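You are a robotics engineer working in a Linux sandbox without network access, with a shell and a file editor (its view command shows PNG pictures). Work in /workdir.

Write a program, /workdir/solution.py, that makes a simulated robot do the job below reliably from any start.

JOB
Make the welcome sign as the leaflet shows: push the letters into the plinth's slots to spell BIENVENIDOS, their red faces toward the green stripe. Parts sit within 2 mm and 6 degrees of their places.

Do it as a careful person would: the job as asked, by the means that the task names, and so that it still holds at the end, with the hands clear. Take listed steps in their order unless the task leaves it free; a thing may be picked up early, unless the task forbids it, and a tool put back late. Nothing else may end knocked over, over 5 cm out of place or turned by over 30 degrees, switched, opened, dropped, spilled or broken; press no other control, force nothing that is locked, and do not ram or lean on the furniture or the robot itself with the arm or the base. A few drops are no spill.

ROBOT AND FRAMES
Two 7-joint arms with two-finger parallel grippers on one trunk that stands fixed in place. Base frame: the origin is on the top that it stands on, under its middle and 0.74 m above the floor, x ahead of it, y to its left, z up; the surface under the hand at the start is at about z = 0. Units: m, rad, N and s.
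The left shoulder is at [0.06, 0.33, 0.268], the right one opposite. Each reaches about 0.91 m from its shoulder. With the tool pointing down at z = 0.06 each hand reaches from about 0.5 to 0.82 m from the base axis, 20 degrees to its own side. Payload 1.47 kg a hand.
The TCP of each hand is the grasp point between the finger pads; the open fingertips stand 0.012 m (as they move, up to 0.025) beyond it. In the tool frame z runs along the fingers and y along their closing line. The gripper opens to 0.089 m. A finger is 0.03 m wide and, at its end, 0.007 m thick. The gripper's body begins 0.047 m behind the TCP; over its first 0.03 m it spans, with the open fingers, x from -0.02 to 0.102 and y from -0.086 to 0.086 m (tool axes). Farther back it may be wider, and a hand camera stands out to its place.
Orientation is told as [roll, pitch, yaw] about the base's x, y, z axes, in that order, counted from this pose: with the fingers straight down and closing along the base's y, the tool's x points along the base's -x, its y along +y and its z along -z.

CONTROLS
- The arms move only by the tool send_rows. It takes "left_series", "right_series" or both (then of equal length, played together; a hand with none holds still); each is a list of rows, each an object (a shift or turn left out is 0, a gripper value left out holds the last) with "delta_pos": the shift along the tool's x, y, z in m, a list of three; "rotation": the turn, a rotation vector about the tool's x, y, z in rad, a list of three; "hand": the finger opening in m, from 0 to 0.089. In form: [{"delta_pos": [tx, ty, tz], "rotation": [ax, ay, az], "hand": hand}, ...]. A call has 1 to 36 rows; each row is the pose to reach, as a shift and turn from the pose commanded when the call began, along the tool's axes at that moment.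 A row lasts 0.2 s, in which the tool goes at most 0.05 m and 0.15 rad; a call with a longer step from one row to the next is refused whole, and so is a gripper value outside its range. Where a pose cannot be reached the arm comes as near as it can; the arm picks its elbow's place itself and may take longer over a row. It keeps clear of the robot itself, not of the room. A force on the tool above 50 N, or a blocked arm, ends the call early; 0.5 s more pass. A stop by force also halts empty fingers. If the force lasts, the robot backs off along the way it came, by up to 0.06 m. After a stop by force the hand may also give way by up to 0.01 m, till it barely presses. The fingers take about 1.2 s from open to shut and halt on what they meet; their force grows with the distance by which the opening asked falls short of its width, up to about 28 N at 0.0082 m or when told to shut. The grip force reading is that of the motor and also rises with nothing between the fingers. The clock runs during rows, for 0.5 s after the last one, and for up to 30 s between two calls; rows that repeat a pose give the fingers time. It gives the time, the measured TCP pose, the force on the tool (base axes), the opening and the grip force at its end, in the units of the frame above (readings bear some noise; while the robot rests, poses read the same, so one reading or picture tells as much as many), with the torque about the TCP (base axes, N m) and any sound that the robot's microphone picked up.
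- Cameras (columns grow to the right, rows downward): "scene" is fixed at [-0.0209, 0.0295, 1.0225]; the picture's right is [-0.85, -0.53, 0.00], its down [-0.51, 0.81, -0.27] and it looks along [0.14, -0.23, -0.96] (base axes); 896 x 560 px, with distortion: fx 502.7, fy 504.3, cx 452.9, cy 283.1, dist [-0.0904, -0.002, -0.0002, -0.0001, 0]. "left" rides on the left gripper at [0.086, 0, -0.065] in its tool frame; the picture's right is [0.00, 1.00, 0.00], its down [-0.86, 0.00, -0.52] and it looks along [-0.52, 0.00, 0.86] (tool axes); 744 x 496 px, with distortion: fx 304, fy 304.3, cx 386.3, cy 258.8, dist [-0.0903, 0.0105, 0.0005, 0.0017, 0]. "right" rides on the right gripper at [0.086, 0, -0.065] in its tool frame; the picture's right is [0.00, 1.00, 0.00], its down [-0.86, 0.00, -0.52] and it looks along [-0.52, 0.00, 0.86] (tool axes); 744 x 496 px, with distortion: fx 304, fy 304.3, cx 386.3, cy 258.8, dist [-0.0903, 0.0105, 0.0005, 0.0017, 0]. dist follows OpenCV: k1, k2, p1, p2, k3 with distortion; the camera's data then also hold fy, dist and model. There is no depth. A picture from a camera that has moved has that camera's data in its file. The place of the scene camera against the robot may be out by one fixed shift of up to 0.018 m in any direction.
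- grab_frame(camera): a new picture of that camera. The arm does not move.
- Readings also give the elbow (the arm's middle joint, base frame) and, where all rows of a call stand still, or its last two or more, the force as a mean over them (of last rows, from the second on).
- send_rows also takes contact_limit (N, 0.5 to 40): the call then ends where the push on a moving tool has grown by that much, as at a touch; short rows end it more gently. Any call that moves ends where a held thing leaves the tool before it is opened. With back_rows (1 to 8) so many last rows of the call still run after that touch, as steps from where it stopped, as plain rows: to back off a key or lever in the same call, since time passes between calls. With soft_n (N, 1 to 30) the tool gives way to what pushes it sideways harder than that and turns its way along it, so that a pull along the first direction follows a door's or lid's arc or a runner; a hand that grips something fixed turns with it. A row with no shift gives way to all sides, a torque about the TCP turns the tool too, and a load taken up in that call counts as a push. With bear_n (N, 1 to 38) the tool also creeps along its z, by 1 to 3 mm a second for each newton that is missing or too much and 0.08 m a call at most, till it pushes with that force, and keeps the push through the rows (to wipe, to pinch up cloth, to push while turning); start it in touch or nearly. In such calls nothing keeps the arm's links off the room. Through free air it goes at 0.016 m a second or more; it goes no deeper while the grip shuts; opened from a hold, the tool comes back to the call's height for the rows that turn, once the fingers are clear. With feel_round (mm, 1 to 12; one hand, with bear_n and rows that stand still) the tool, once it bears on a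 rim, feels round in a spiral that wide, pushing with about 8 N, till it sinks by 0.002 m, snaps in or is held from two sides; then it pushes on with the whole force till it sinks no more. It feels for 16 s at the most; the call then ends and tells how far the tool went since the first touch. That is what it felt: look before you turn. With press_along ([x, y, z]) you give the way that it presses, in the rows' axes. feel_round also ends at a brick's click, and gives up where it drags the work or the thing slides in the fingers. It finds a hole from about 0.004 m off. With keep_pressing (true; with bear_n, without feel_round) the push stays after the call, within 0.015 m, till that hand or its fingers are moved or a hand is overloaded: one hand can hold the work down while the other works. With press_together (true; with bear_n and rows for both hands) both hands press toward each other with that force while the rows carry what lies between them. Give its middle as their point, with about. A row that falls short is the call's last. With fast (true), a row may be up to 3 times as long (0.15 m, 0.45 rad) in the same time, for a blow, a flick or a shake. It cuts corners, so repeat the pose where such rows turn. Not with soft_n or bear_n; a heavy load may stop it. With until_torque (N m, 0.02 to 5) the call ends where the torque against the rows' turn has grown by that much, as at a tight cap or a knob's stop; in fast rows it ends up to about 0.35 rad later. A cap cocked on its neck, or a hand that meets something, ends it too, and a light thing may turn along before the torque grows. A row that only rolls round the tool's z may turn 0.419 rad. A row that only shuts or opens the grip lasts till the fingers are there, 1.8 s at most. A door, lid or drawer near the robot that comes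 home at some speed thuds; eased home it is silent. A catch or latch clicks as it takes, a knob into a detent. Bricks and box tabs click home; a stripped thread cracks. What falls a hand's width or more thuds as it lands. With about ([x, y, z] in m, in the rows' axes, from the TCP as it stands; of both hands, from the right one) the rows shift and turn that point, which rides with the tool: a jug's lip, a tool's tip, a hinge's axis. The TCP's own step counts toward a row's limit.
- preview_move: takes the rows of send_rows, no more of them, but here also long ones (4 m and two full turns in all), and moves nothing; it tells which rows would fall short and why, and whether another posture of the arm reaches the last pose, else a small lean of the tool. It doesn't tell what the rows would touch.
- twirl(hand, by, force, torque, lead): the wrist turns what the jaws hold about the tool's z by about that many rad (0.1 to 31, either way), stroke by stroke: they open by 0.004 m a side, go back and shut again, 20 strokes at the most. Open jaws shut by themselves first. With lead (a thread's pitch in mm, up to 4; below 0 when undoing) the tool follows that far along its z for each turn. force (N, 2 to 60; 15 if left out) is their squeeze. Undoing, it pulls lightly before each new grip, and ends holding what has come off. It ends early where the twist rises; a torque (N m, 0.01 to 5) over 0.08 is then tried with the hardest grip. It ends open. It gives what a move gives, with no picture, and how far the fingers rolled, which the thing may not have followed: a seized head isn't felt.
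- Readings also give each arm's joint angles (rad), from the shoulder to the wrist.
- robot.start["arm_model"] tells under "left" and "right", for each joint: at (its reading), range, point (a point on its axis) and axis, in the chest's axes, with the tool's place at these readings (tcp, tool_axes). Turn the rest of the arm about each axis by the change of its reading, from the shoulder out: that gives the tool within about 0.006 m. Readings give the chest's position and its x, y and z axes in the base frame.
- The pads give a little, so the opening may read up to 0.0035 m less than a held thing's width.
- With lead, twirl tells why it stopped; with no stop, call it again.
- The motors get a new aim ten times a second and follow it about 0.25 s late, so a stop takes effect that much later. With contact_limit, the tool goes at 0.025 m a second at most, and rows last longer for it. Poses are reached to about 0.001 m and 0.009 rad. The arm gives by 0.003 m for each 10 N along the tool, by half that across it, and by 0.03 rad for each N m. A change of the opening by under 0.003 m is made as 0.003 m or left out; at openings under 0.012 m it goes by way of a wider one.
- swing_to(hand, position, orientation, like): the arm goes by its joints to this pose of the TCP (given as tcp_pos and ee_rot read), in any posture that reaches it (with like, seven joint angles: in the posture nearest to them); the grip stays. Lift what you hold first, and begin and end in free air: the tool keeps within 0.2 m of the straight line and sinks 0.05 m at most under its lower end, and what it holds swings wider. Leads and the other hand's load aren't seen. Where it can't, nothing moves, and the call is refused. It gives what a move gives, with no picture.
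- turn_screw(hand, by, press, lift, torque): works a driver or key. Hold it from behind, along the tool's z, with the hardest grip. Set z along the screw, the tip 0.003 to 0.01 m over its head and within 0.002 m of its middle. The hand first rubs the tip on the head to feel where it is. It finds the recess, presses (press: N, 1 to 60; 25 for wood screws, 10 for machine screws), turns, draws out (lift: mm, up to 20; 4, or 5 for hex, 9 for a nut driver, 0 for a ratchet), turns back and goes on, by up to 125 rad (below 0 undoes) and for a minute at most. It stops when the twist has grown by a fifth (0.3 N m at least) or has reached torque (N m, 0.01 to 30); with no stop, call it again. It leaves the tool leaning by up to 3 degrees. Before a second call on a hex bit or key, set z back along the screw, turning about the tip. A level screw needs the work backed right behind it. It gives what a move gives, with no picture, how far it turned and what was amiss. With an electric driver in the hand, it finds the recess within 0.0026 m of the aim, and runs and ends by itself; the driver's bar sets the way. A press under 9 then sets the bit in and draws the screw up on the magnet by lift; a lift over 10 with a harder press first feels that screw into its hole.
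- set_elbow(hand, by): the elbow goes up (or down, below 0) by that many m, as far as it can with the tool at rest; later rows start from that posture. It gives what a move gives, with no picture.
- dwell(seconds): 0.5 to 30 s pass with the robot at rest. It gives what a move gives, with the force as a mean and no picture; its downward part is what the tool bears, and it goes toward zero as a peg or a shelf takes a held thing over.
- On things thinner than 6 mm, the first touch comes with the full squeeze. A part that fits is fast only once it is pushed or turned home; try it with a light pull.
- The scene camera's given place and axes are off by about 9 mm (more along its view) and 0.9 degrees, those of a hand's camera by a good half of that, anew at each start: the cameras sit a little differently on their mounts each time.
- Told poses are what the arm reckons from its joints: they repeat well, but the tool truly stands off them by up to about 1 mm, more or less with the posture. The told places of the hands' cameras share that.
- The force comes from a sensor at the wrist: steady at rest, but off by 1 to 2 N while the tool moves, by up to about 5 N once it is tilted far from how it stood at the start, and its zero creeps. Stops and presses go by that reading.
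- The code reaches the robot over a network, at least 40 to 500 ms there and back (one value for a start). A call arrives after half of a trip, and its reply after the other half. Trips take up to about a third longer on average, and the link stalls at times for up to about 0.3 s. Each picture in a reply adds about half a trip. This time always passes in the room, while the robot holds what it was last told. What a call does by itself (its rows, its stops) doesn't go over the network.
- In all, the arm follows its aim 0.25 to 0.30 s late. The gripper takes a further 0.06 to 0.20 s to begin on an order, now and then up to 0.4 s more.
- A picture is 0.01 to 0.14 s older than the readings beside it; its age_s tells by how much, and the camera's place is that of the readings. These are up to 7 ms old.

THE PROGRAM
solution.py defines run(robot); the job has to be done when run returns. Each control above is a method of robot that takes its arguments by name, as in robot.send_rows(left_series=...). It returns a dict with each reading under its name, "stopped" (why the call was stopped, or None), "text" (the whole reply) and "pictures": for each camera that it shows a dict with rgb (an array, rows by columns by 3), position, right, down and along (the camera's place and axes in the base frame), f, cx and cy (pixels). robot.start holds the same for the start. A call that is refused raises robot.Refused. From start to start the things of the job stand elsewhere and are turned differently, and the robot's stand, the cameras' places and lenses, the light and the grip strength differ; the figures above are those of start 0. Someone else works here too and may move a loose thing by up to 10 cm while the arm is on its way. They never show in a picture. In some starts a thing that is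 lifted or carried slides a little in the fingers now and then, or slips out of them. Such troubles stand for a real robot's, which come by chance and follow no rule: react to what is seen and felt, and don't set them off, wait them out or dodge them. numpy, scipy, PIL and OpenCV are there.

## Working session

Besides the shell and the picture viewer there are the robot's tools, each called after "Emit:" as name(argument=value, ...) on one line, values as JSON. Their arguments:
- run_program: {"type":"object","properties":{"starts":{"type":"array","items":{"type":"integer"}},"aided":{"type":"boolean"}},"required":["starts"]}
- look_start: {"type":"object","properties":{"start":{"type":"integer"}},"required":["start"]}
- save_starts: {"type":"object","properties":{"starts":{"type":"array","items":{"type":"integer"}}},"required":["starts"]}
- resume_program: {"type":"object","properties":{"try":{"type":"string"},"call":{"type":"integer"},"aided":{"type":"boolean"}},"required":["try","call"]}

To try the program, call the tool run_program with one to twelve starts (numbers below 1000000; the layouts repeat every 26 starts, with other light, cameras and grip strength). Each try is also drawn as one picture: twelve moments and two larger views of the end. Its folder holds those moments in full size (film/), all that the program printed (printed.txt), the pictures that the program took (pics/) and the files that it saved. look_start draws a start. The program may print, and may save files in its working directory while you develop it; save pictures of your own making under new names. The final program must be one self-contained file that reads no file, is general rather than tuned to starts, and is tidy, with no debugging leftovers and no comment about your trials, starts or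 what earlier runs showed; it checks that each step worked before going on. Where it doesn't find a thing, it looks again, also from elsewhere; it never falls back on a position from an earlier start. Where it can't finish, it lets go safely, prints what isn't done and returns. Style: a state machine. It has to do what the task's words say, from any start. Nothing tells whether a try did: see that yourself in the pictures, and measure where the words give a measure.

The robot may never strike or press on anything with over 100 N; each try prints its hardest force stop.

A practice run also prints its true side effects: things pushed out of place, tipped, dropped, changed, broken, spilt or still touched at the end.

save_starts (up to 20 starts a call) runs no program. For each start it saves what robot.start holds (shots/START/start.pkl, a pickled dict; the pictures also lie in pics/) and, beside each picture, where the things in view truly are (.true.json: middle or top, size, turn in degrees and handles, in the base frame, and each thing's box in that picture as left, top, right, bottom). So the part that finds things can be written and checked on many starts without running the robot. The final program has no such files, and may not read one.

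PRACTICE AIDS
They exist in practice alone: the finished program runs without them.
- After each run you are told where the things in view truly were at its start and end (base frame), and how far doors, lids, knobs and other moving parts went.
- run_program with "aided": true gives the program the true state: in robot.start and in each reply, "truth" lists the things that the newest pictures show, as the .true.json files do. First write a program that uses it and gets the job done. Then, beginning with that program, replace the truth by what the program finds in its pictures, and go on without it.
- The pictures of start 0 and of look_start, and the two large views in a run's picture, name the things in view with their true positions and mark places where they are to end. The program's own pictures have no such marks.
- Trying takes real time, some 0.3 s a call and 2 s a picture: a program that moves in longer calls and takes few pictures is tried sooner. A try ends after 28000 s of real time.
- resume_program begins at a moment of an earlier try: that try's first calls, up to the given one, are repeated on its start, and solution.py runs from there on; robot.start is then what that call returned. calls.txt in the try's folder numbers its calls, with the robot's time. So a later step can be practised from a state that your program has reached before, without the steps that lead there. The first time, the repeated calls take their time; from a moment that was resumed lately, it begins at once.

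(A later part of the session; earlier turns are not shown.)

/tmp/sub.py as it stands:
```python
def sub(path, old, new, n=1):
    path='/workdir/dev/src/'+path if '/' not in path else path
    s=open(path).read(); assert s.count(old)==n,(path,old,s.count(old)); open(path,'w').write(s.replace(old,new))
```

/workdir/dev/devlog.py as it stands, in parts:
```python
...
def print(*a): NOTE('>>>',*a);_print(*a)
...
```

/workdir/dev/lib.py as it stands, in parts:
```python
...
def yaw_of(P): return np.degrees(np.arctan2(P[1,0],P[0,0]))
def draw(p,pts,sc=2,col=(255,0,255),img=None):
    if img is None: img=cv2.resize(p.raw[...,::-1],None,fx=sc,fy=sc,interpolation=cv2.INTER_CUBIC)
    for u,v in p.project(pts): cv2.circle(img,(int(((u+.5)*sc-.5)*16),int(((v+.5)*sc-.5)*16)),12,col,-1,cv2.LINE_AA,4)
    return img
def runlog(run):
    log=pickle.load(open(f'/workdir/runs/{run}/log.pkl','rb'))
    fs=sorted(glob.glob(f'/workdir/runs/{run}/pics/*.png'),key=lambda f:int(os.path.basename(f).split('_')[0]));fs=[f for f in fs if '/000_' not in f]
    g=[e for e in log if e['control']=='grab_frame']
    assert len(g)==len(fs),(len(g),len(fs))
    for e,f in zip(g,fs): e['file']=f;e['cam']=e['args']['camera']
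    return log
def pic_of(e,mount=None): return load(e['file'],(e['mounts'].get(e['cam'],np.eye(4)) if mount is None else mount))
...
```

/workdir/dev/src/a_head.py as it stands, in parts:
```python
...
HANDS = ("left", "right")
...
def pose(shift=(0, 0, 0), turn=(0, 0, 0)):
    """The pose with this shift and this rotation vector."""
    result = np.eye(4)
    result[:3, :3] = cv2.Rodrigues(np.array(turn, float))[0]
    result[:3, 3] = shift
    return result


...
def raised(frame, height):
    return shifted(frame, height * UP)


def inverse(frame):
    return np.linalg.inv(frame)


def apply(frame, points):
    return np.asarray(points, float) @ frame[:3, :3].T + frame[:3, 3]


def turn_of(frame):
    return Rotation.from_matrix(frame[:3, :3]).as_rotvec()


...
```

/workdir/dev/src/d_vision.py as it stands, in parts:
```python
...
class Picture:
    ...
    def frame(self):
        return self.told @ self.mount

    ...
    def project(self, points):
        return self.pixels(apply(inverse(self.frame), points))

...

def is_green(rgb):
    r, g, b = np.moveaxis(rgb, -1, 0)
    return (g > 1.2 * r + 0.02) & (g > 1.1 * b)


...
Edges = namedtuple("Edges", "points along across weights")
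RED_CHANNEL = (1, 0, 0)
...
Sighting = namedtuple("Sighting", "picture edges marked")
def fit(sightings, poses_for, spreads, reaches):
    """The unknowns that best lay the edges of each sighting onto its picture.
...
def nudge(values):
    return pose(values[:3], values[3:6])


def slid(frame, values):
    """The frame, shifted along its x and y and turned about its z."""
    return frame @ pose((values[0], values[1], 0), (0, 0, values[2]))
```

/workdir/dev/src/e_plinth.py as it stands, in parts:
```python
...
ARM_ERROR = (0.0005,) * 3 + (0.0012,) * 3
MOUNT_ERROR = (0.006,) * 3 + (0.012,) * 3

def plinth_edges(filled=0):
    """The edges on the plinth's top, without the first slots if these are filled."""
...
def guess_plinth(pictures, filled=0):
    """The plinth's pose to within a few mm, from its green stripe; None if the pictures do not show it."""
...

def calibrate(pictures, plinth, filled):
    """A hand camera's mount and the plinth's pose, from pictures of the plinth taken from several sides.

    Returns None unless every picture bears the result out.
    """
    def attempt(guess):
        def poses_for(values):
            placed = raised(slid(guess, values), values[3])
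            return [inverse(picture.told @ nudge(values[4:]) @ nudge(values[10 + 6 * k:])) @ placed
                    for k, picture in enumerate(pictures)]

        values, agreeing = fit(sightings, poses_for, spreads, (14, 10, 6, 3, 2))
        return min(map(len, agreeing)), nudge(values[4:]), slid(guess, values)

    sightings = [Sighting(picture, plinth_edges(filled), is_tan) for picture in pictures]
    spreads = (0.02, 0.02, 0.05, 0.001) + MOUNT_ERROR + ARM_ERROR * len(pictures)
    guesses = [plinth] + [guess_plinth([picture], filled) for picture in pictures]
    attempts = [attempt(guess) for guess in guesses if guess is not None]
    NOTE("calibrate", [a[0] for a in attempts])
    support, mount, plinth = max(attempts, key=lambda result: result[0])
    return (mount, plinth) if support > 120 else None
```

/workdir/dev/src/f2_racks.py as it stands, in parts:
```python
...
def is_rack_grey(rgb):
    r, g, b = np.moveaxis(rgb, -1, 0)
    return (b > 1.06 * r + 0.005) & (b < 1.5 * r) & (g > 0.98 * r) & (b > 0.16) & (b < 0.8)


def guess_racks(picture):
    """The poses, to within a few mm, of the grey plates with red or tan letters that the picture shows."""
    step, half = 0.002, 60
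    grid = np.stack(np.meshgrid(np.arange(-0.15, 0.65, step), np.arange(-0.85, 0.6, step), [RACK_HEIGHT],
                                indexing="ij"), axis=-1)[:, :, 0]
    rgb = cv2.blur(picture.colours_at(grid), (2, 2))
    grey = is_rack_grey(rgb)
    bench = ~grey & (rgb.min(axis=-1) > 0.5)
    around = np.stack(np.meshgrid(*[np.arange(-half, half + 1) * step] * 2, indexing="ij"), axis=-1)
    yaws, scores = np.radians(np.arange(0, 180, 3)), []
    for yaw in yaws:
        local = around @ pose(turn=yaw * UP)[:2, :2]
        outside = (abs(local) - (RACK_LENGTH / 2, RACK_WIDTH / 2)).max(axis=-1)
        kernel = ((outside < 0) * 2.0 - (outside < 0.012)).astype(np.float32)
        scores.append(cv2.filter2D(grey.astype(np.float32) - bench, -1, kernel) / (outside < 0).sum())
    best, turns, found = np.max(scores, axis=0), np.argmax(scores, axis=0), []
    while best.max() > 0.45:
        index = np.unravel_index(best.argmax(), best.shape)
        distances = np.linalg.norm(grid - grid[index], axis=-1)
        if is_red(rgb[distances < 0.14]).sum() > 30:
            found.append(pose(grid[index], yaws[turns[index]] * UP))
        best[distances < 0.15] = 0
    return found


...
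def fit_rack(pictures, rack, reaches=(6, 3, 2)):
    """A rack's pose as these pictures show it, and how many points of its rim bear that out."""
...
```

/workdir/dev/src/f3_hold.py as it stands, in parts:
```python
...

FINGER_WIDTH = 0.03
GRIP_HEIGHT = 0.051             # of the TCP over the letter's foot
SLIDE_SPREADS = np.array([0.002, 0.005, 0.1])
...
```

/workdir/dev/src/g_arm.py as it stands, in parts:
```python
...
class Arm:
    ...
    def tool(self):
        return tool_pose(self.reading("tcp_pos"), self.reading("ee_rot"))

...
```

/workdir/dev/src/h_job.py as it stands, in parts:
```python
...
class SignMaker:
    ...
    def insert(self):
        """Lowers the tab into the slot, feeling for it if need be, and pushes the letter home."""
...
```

```bash
cd /workdir; cat > /tmp/t26.py <<'E'
exec(open('/workdir/dev/lib.py').read())
log=runlog('017_start2')
ims=[]
for n in (46,88):
    p=pic_of(log[n-1]);g=guess_racks(p);print([(x[:2,3],yaw_of(x)) for x in g])
    im=p.raw[...,::-1].copy();m=is_rack_grey(cv2.blur(p.rgb,(2,2)));im2=im.copy();im2[m]=(0,255,0)
    ims.append(np.hstack([im,im2]))
cv2.imwrite('/tmp/m1.png',np.vstack(ims))
E
python3 /tmp/t26.py
```

```text
[(array([ 0.198, -0.49 ]), np.float64(90.0))]
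[(array([ 0.176, -0.49 ]), np.float64(90.0))]
```

View /tmp/m1.png

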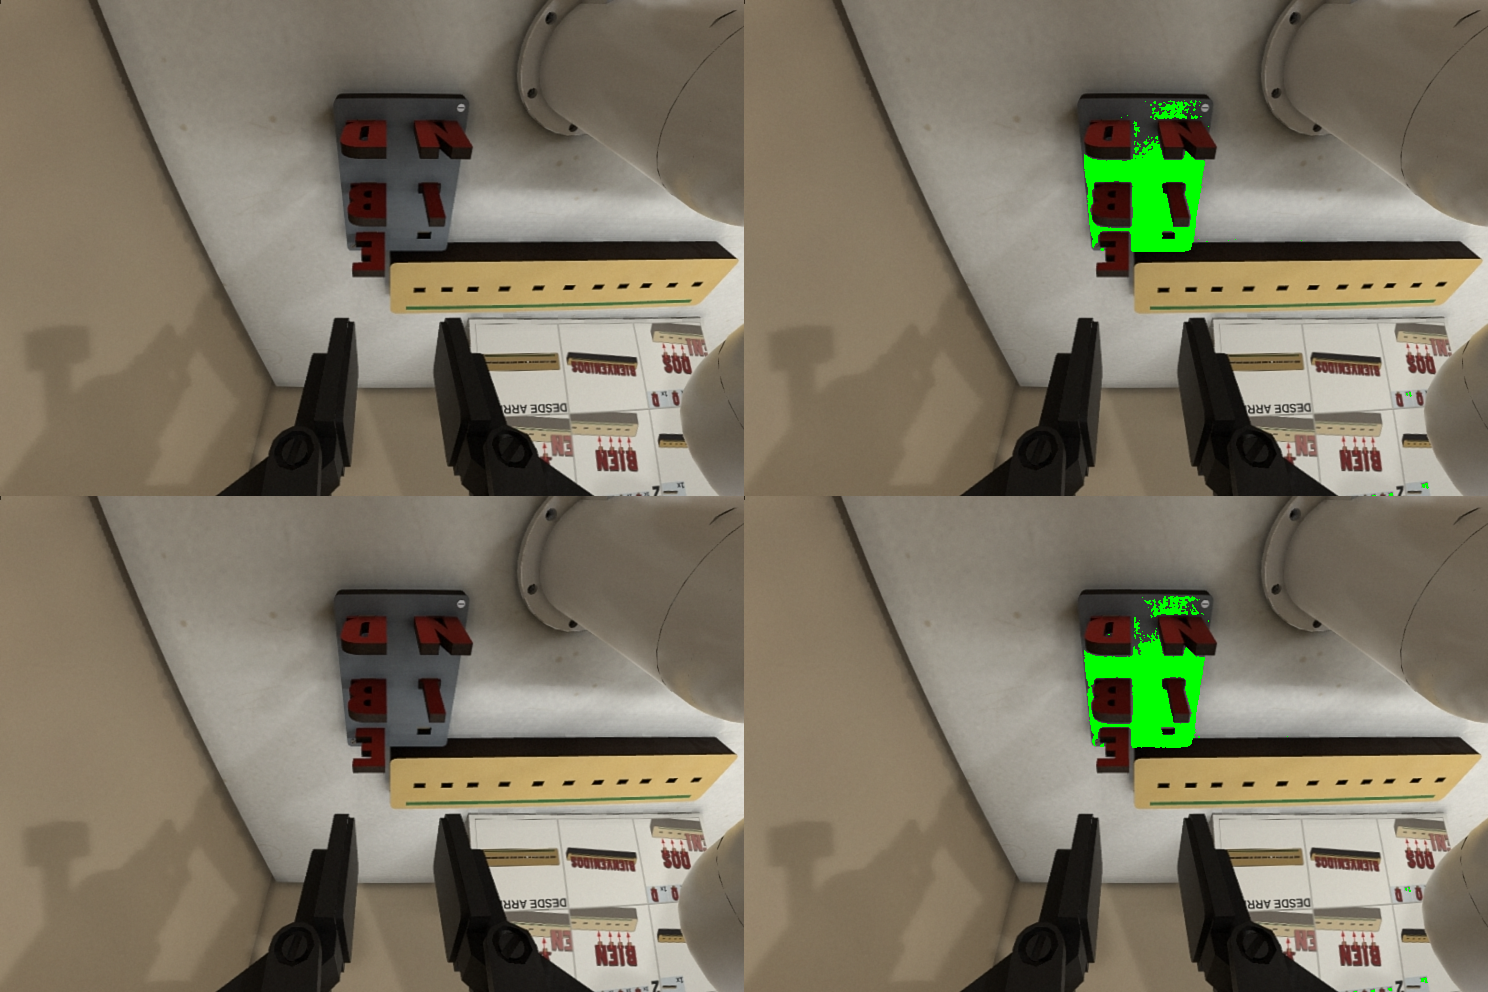

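```bash
cd /workdir; cat > /tmp/t27.py <<'E'
exec(open('/workdir/dev/lib.py').read())
ims=[]
for run in ('017_start0','017_start1','017_start2','017_start3'):
    log=runlog(run);row=[]
    for h in HANDS:
        e=[e for e in log if e['control']=='grab_frame' and e['cam']==h and abs(e['tools'][h][2,2]+1)<1e-3][0]
        p=pic_of(e,log[-1]['mounts'][h]);T=e['tools'][h];g=e['gaps'][h]/2
        pts=[(x,s*y,z) for s in(-1,1) for x in(0.015,) for y in (g,g+0.007) for z in np.linspace(0.0,0.024,7)]+[(x,s*g,0.024) for s in(-1,1) for x in np.linspace(-.015,.015,7)]
        p.raw=(255*(p.raw/255.)**0.6).astype(np.uint8)
        im=draw(p,apply(T,pts),4)
        c=(p.project(apply(T,[(0.015,0,0.015)]))[0]*4).astype(int)
        row.append(im[c[1]-100:c[1]+160,c[0]-370:c[0]+370])
    ims.append(np.hstack(row))
cv2.imwrite('/tmp/m1.png',np.vstack(ims))
E
python3 /tmp/t27.py
```

```text
(no output)
```

View /tmp/m1.png

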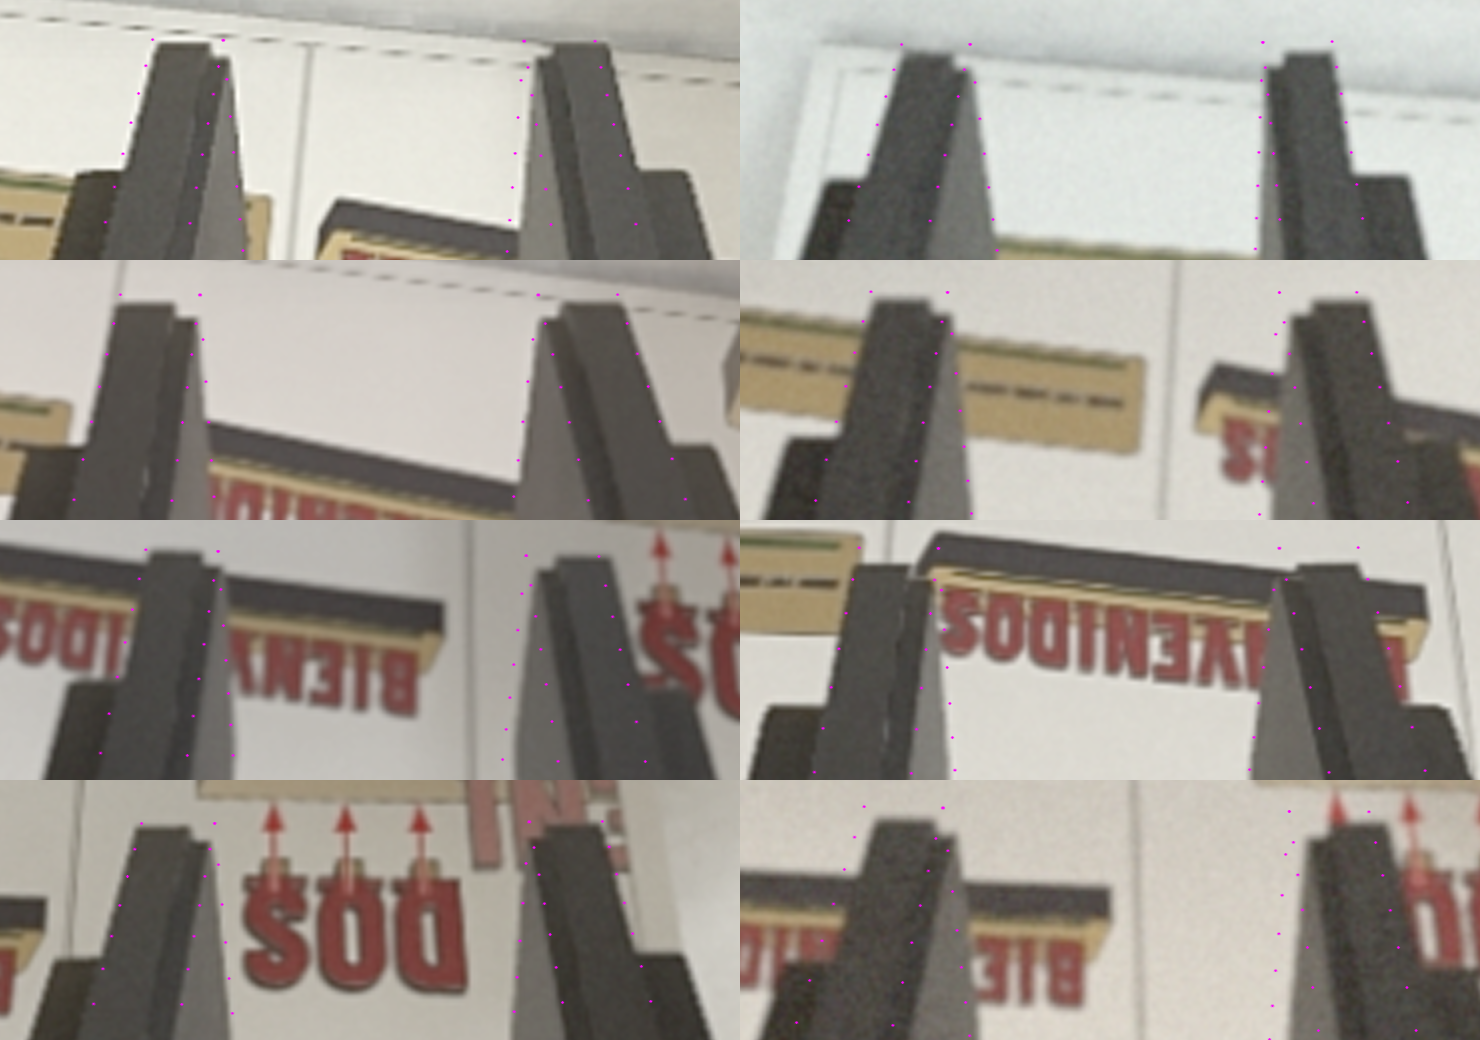

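```bash
cd /workdir; python3 - <<'E'
exec(open('/tmp/sub.py').read())
sub('e_plinth.py','''def calibrate(pictures, plinth, filled):
    """A hand camera's mount and the plinth's pose, from pictures of the plinth taken from several sides.

    Returns None unless every picture bears the result out.
    """
    def attempt(guess):
        def poses_for(values):
            placed = raised(slid(guess, values), values[3])
            return [inverse(picture.told @ nudge(values[4:]) @ nudge(values[10 + 6 * k:])) @ placed
                    for k, picture in enumerate(pictures)]

        values, agreeing = fit(sightings, poses_for, spreads, (14, 10, 6, 3, 2))
        return min(map(len, agreeing)), nudge(values[4:]), slid(guess, values)

    sightings = [Sighting(picture, plinth_edges(filled), is_tan) for picture in pictures]
    spreads = (0.02, 0.02, 0.05, 0.001) + MOUNT_ERROR + ARM_ERROR * len(pictures)
    guesses = [plinth] + [guess_plinth([picture], filled) for picture in pictures]
    attempts = [attempt(guess) for guess in guesses if guess is not None]
    NOTE("calibrate", [a[0] for a in attempts])
    support, mount, plinth = max(attempts, key=lambda result: result[0])
    return (mount, plinth) if support > 120 else None
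''','''def fingertip_edges(gap):
    """The outer edges and the ends of the half-open fingertips on the camera's side, in the tool's frame."""
    outer = gap / 2 + FINGER_THICKNESS
    rows = []
    for side in (-1, 1):
        rows += [((side * outer, FINGERTIP - back), (0, 1), (side, 0)) for back in np.linspace(0.001, 0.011, 11)]
        rows += [((side * (outer - inward), FINGERTIP), (1, 0), (0, 1)) for inward in np.linspace(0.001, 0.004, 7)]
    points, along, across = (np.insert(np.array(column, float), 0, 0, axis=1) for column in zip(*rows))
    return Edges(points + (FINGER_WIDTH / 2, 0, 0), along, across, np.tile(-np.array(RED_CHANNEL), (len(rows), 1)))


def calibrate(pictures, tools, gap, plinth, filled):
    """A hand camera's mount and the plinth's pose, from pictures of the plinth and the fingertips.

    The pictures are taken from several sides, at these poses of the tool.  Returns None unless each of
    them bears the result out.
    """
    def attempt(guess, mount, sightings, reaches):
        def poses_for(values):
            placed = raised(slid(guess, values), values[3])
            cameras = [picture.told @ mount @ nudge(values[4:]) for picture in pictures]
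            return ([inverse(camera @ nudge(values[10 + 6 * k:])) @ placed for k, camera in enumerate(cameras)]
                    + [inverse(camera) @ tool for camera, tool in zip(cameras, tools)])

        spreads = (0.02, 0.02, 0.05, 0.001) + MOUNT_ERROR + ARM_ERROR * len(pictures)
        values, agreeing = fit(sightings, poses_for, spreads, reaches)
        NOTE("calibrate", *map(len, agreeing))
        return min(map(len, agreeing[:len(pictures)])), slid(guess, values), mount @ nudge(values[4:])

    plinths = [Sighting(picture, plinth_edges(filled), is_tan) for picture in pictures]
    fingers = [Sighting(picture, fingertip_edges(gap), is_dark) for picture in pictures]
    guesses = [plinth] + [guess_plinth([picture], filled) for picture in pictures]
    rough = max((attempt(guess, np.eye(4), plinths, (14, 10, 6, 3, 2)) for guess in guesses if guess is not None),
                key=lambda result: result[0])
    support, plinth, mount = attempt(*rough[1:], plinths + fingers, (7, 4, 2))
    return (mount, plinth) if support > 120 else None
''')
sub('e_plinth.py','''MOUNT_ERROR =''','''FINGER_WIDTH, FINGER_THICKNESS = 0.03, 0.007
FINGERTIP = 0.0225              # beyond the TCP, with the fingers half open
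MOUNT_ERROR =''')
sub('f3_hold.py','FINGER_WIDTH = 0.03\n','')
sub('d_vision.py','''def is_green(''','''def is_dark(rgb):
    return rgb.max(axis=-1) < 0.45


def is_green(''')
sub('f2_racks.py','''    return (b > 1.06 * r + 0.005) & (b < 1.5 * r) & (g > 0.98 * r) & (b > 0.16) & (b < 0.8)''','''    return (b > 0.92 * r) & (b < 1.5 * r) & (g > 0.92 * r) & (g < 1.1 * b) & (b > 0.12) & (b < 0.8)''')
sub('f2_racks.py','''    grey = is_rack_grey(rgb)
    bench = ~grey & (rgb.min(axis=-1) > 0.5)
''','''    shade = rgb[..., 2] / np.maximum(cv2.morphologyEx(rgb[..., 2], cv2.MORPH_CLOSE, np.ones((75, 75))), 0.3)
    grey, bench = is_rack_grey(rgb) & (shade < 0.66), shade > 0.72
''')
E
cat > /tmp/t28.py <<'E'
exec(open('/workdir/dev/lib.py').read())
def NOTE(*a):pass
R=[]
for run in ('017_start0','017_start1','017_start2','017_start3','013_start0','010_start9','011_start20'):
    log=runlog(run)
    for h in HANDS:
        M=log[-1]['mounts'][h]
        if np.allclose(M,np.eye(4)): continue
        es=[e for e in log if e['control']=='grab_frame' and e['cam']==h and abs(e['tools'][h][2,2]+1)<1e-3 and e['gaps'][h]>0.02 and e['tools'][h][2,3]<0.25][:3]
        ps=[pic_of(e,M) for e in es];Ts=[e['tools'][h] for e in es];g=es[0]['gaps'][h]
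        S=[Sighting(p,fingertip_edges(g),is_dark) for p in ps]
        v,ag=fit(S,lambda v:[inverse(p.frame)@T@pose((v[2]*0.6,v[0],v[1]-v[2]*0.8)) for p,T in zip(ps,Ts)],(0.003,0.003,0.003),(7,4,2))
        R.append(v)
        out=''
        if run[:3]=='017':
            m,P=calibrate([pic_of(e,np.eye(4)) for e in es],Ts,g,log[-1]['job']['plinth'],0)
            D=inverse(M)@m;out=(D[:3,3]*1000).round(1),(turn_of(D)*1000).round(1),P[:2,3]
        print(run,h,g,(v*1000).round(2),[len(a) for a in ag],*out)
print(np.mean(R,0)*1000,np.std(R,0)*1000)
for run in ('017_start0','017_start1','017_start2','017_start3'):
    log=runlog(run)
    for e in log:
        if e['control']=='grab_frame' and not e['job']['letter'] and not np.allclose(e['mounts'][e['cam']],np.eye(4)):
            p=pic_of(e);print(run,e['n'],[(x[:2,3].round(3).tolist(),int(yaw_of(x)),fit_rack([p],x)[1]) for x in guess_racks(p)])
E
python3 /tmp/t28.py
```

```text
017_start0 left 0.0296 [0.94 0.92 1.7 ] [36, 24, 6] [-0.6  0.7  0.3] [ 2.9 -2.1  6.3] [ 0.2436 -0.1795]
017_start0 right 0.0296 [-0.14  0.5   0.07] [18, 36, 12] [ 0.2  0.3 -0.4] [ 0.  -0.7  0.9] [ 0.2447 -0.1806]
017_start1 left 0.0296 [0.24 1.59 3.11] [10, 18, 25] [ 0.1  1.2 -0.1] [ 3.1 -0.3 -0.4] [ 0.2403 -0.1897]
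017_start1 right 0.03 [0.68 0.62 1.26] [36, 36, 0] [-0.5  0.6  0.4] [ 1.8 -1.   2.1] [ 0.2407 -0.1883]
017_start2 left 0.0296 [0.66 0.03 2.11] [18, 24, 25] [-1.1  0.4  0.9] [ 2.1  2.7 -3.1] [ 0.3005 -0.2747]
017_start2 right 0.03 [-0.18  1.21  0.71] [12, 25, 14] [ 0.1  0.7 -0.5] [ 0.7  0.1 -0.5] [ 0.3018 -0.2754]
017_start3 left 0.03 [0.17 1.01 1.04] [14, 36, 3] [-0.1  0.8 -0.1] [2. 0. 1.] [ 0.26   -0.1503]
017_start3 right 0.0304 [ 0.19  0.01 -0.8 ] [14, 22, 25] [-0.3 -0.1 -0.4] [-0.8  0.7 -1. ] [ 0.2601 -0.1491]
013_start0 left 0.0296 [0.67 0.45 1.94] [22, 36, 13]
013_start0 right 0.0296 [-0.28  0.82  0.26] [36, 22, 13]
010_start9 right 0.0299 [ 0.36  1.16 -0.11] [11, 25, 21]
011_start20 right 0.03 [-0.12  0.34  0.9 ] [14, 36, 11]
[0.2651 0.7229 1.0141] [0.3851 0.4636 1.0449]
017_start0 35 [([0.168, 0.182], 90, 136), ([0.528, 0.03], 81, 40)]
017_start0 37 [([0.168, 0.18], 90, 106)]
017_start0 39 [([0.164, 0.182], 90, 96)]
017_start0 46 [([0.168, -0.49], 90, 128)]
017_start0 48 [([0.17, -0.49], 90, 114)]
017_start0 50 [([0.164, -0.49], 90, 92)]
017_start1 35 [([0.168, 0.18], 90, 100)]
017_start1 37 [([0.174, 0.18], 90, 101)]
017_start1 39 [([0.164, 0.18], 90, 96)]
017_start1 46 [([0.166, -0.49], 90, 101)]
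017_start1 48 [([0.176, -0.49], 90, 112)]
017_start1 50 [([0.164, -0.488], 90, 99)]
017_start2 35 [([0.166, 0.18], 90, 131)]
017_start2 37 [([0.168, 0.182], 90, 102)]
017_start2 39 [([0.162, 0.182], 90, 94)]
017_start2 46 [([0.168, -0.49], 90, 77)]
017_start2 48 [([0.182, -0.49], 90, 65)]
017_start2 50 [([0.164, -0.49], 90, 55)]
017_start2 53 []
017_start2 62 [([0.168, 0.164], 90, 20), ([0.228, -0.472], 21, 4)]
017_start2 69 [([0.168, -0.5], 93, 103)]
017_start2 76 [([0.168, 0.18], 90, 132)]
017_start2 78 [([0.168, 0.182], 90, 102)]
017_start2 80 [([0.162, 0.182], 90, 95)]
017_start2 82 []
017_start2 88 [([0.168, -0.492], 90, 97)]
017_start2 90 [([0.176, -0.49], 90, 96)]
017_start2 92 [([0.162, -0.49], 90, 49)]
017_start2 94 []
017_start3 37 [([0.168, 0.178], 93, 104)]
017_start3 39 [([0.17, 0.18], 90, 105)]
017_start3 41 [([0.164, 0.18], 90, 97)]
017_start3 46 [([0.17, -0.488], 90, 98)]
017_start3 48 [([0.176, -0.488], 90, 112)]
017_start3 50 [([0.164, -0.488], 90, 91)]
```

```bash
cd /workdir; ls; ls dev dev/src runs | head -100; wc -l dev/src/*; cat dev/build.sh; cat /tmp/sub.py
```

```text
__pycache__
dev
pics
runs
shots
solution.py
start0
dev:
base.py
build.sh
crop.py
devlog.py
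exp1.py
exp2.py
exp3.py
exp4.py
exp5.py
glyphs.pkl
kin.py
lib.py
m1.png
m2.png
m3.png
model.py
mont.py
ovl.py
src

dev/src:
a_head.py
b_kin.py
c_plan.py
d_vision.py
e_plinth.py
f1_letters.py
f2_racks.py
f3_hold.py
g_arm.py
h_job.py

runs:
002_start1
004_start0
005_start9
006_start20
007_start20
008_start30
008_start44
008_start9
009_start9
010_start9
011_start20
012_start0
013_start0
014_start0
015_start0
016_start0
017_start0
017_start1
017_start2
017_start3
   77 dev/src/a_head.py
  142 dev/src/b_kin.py
  152 dev/src/c_plan.py
  195 dev/src/d_vision.py
  129 dev/src/e_plinth.py
   83 dev/src/f1_letters.py
   96 dev/src/f2_racks.py
   69 dev/src/f3_hold.py
  155 dev/src/g_arm.py
  302 dev/src/h_job.py
 1400 total
#!/bin/bash
# usage: build.sh [extra files...]  -> solution.py
cd /workdir; cat dev/src/*.py "$@" > solution.py; python3 -m py_compile solution.py
def sub(path, old, new, n=1):
    path='/workdir/dev/src/'+path if '/' not in path else path
    s=open(path).read(); assert s.count(old)==n,(path,old,s.count(old)); open(path,'w').write(s.replace(old,new))
```

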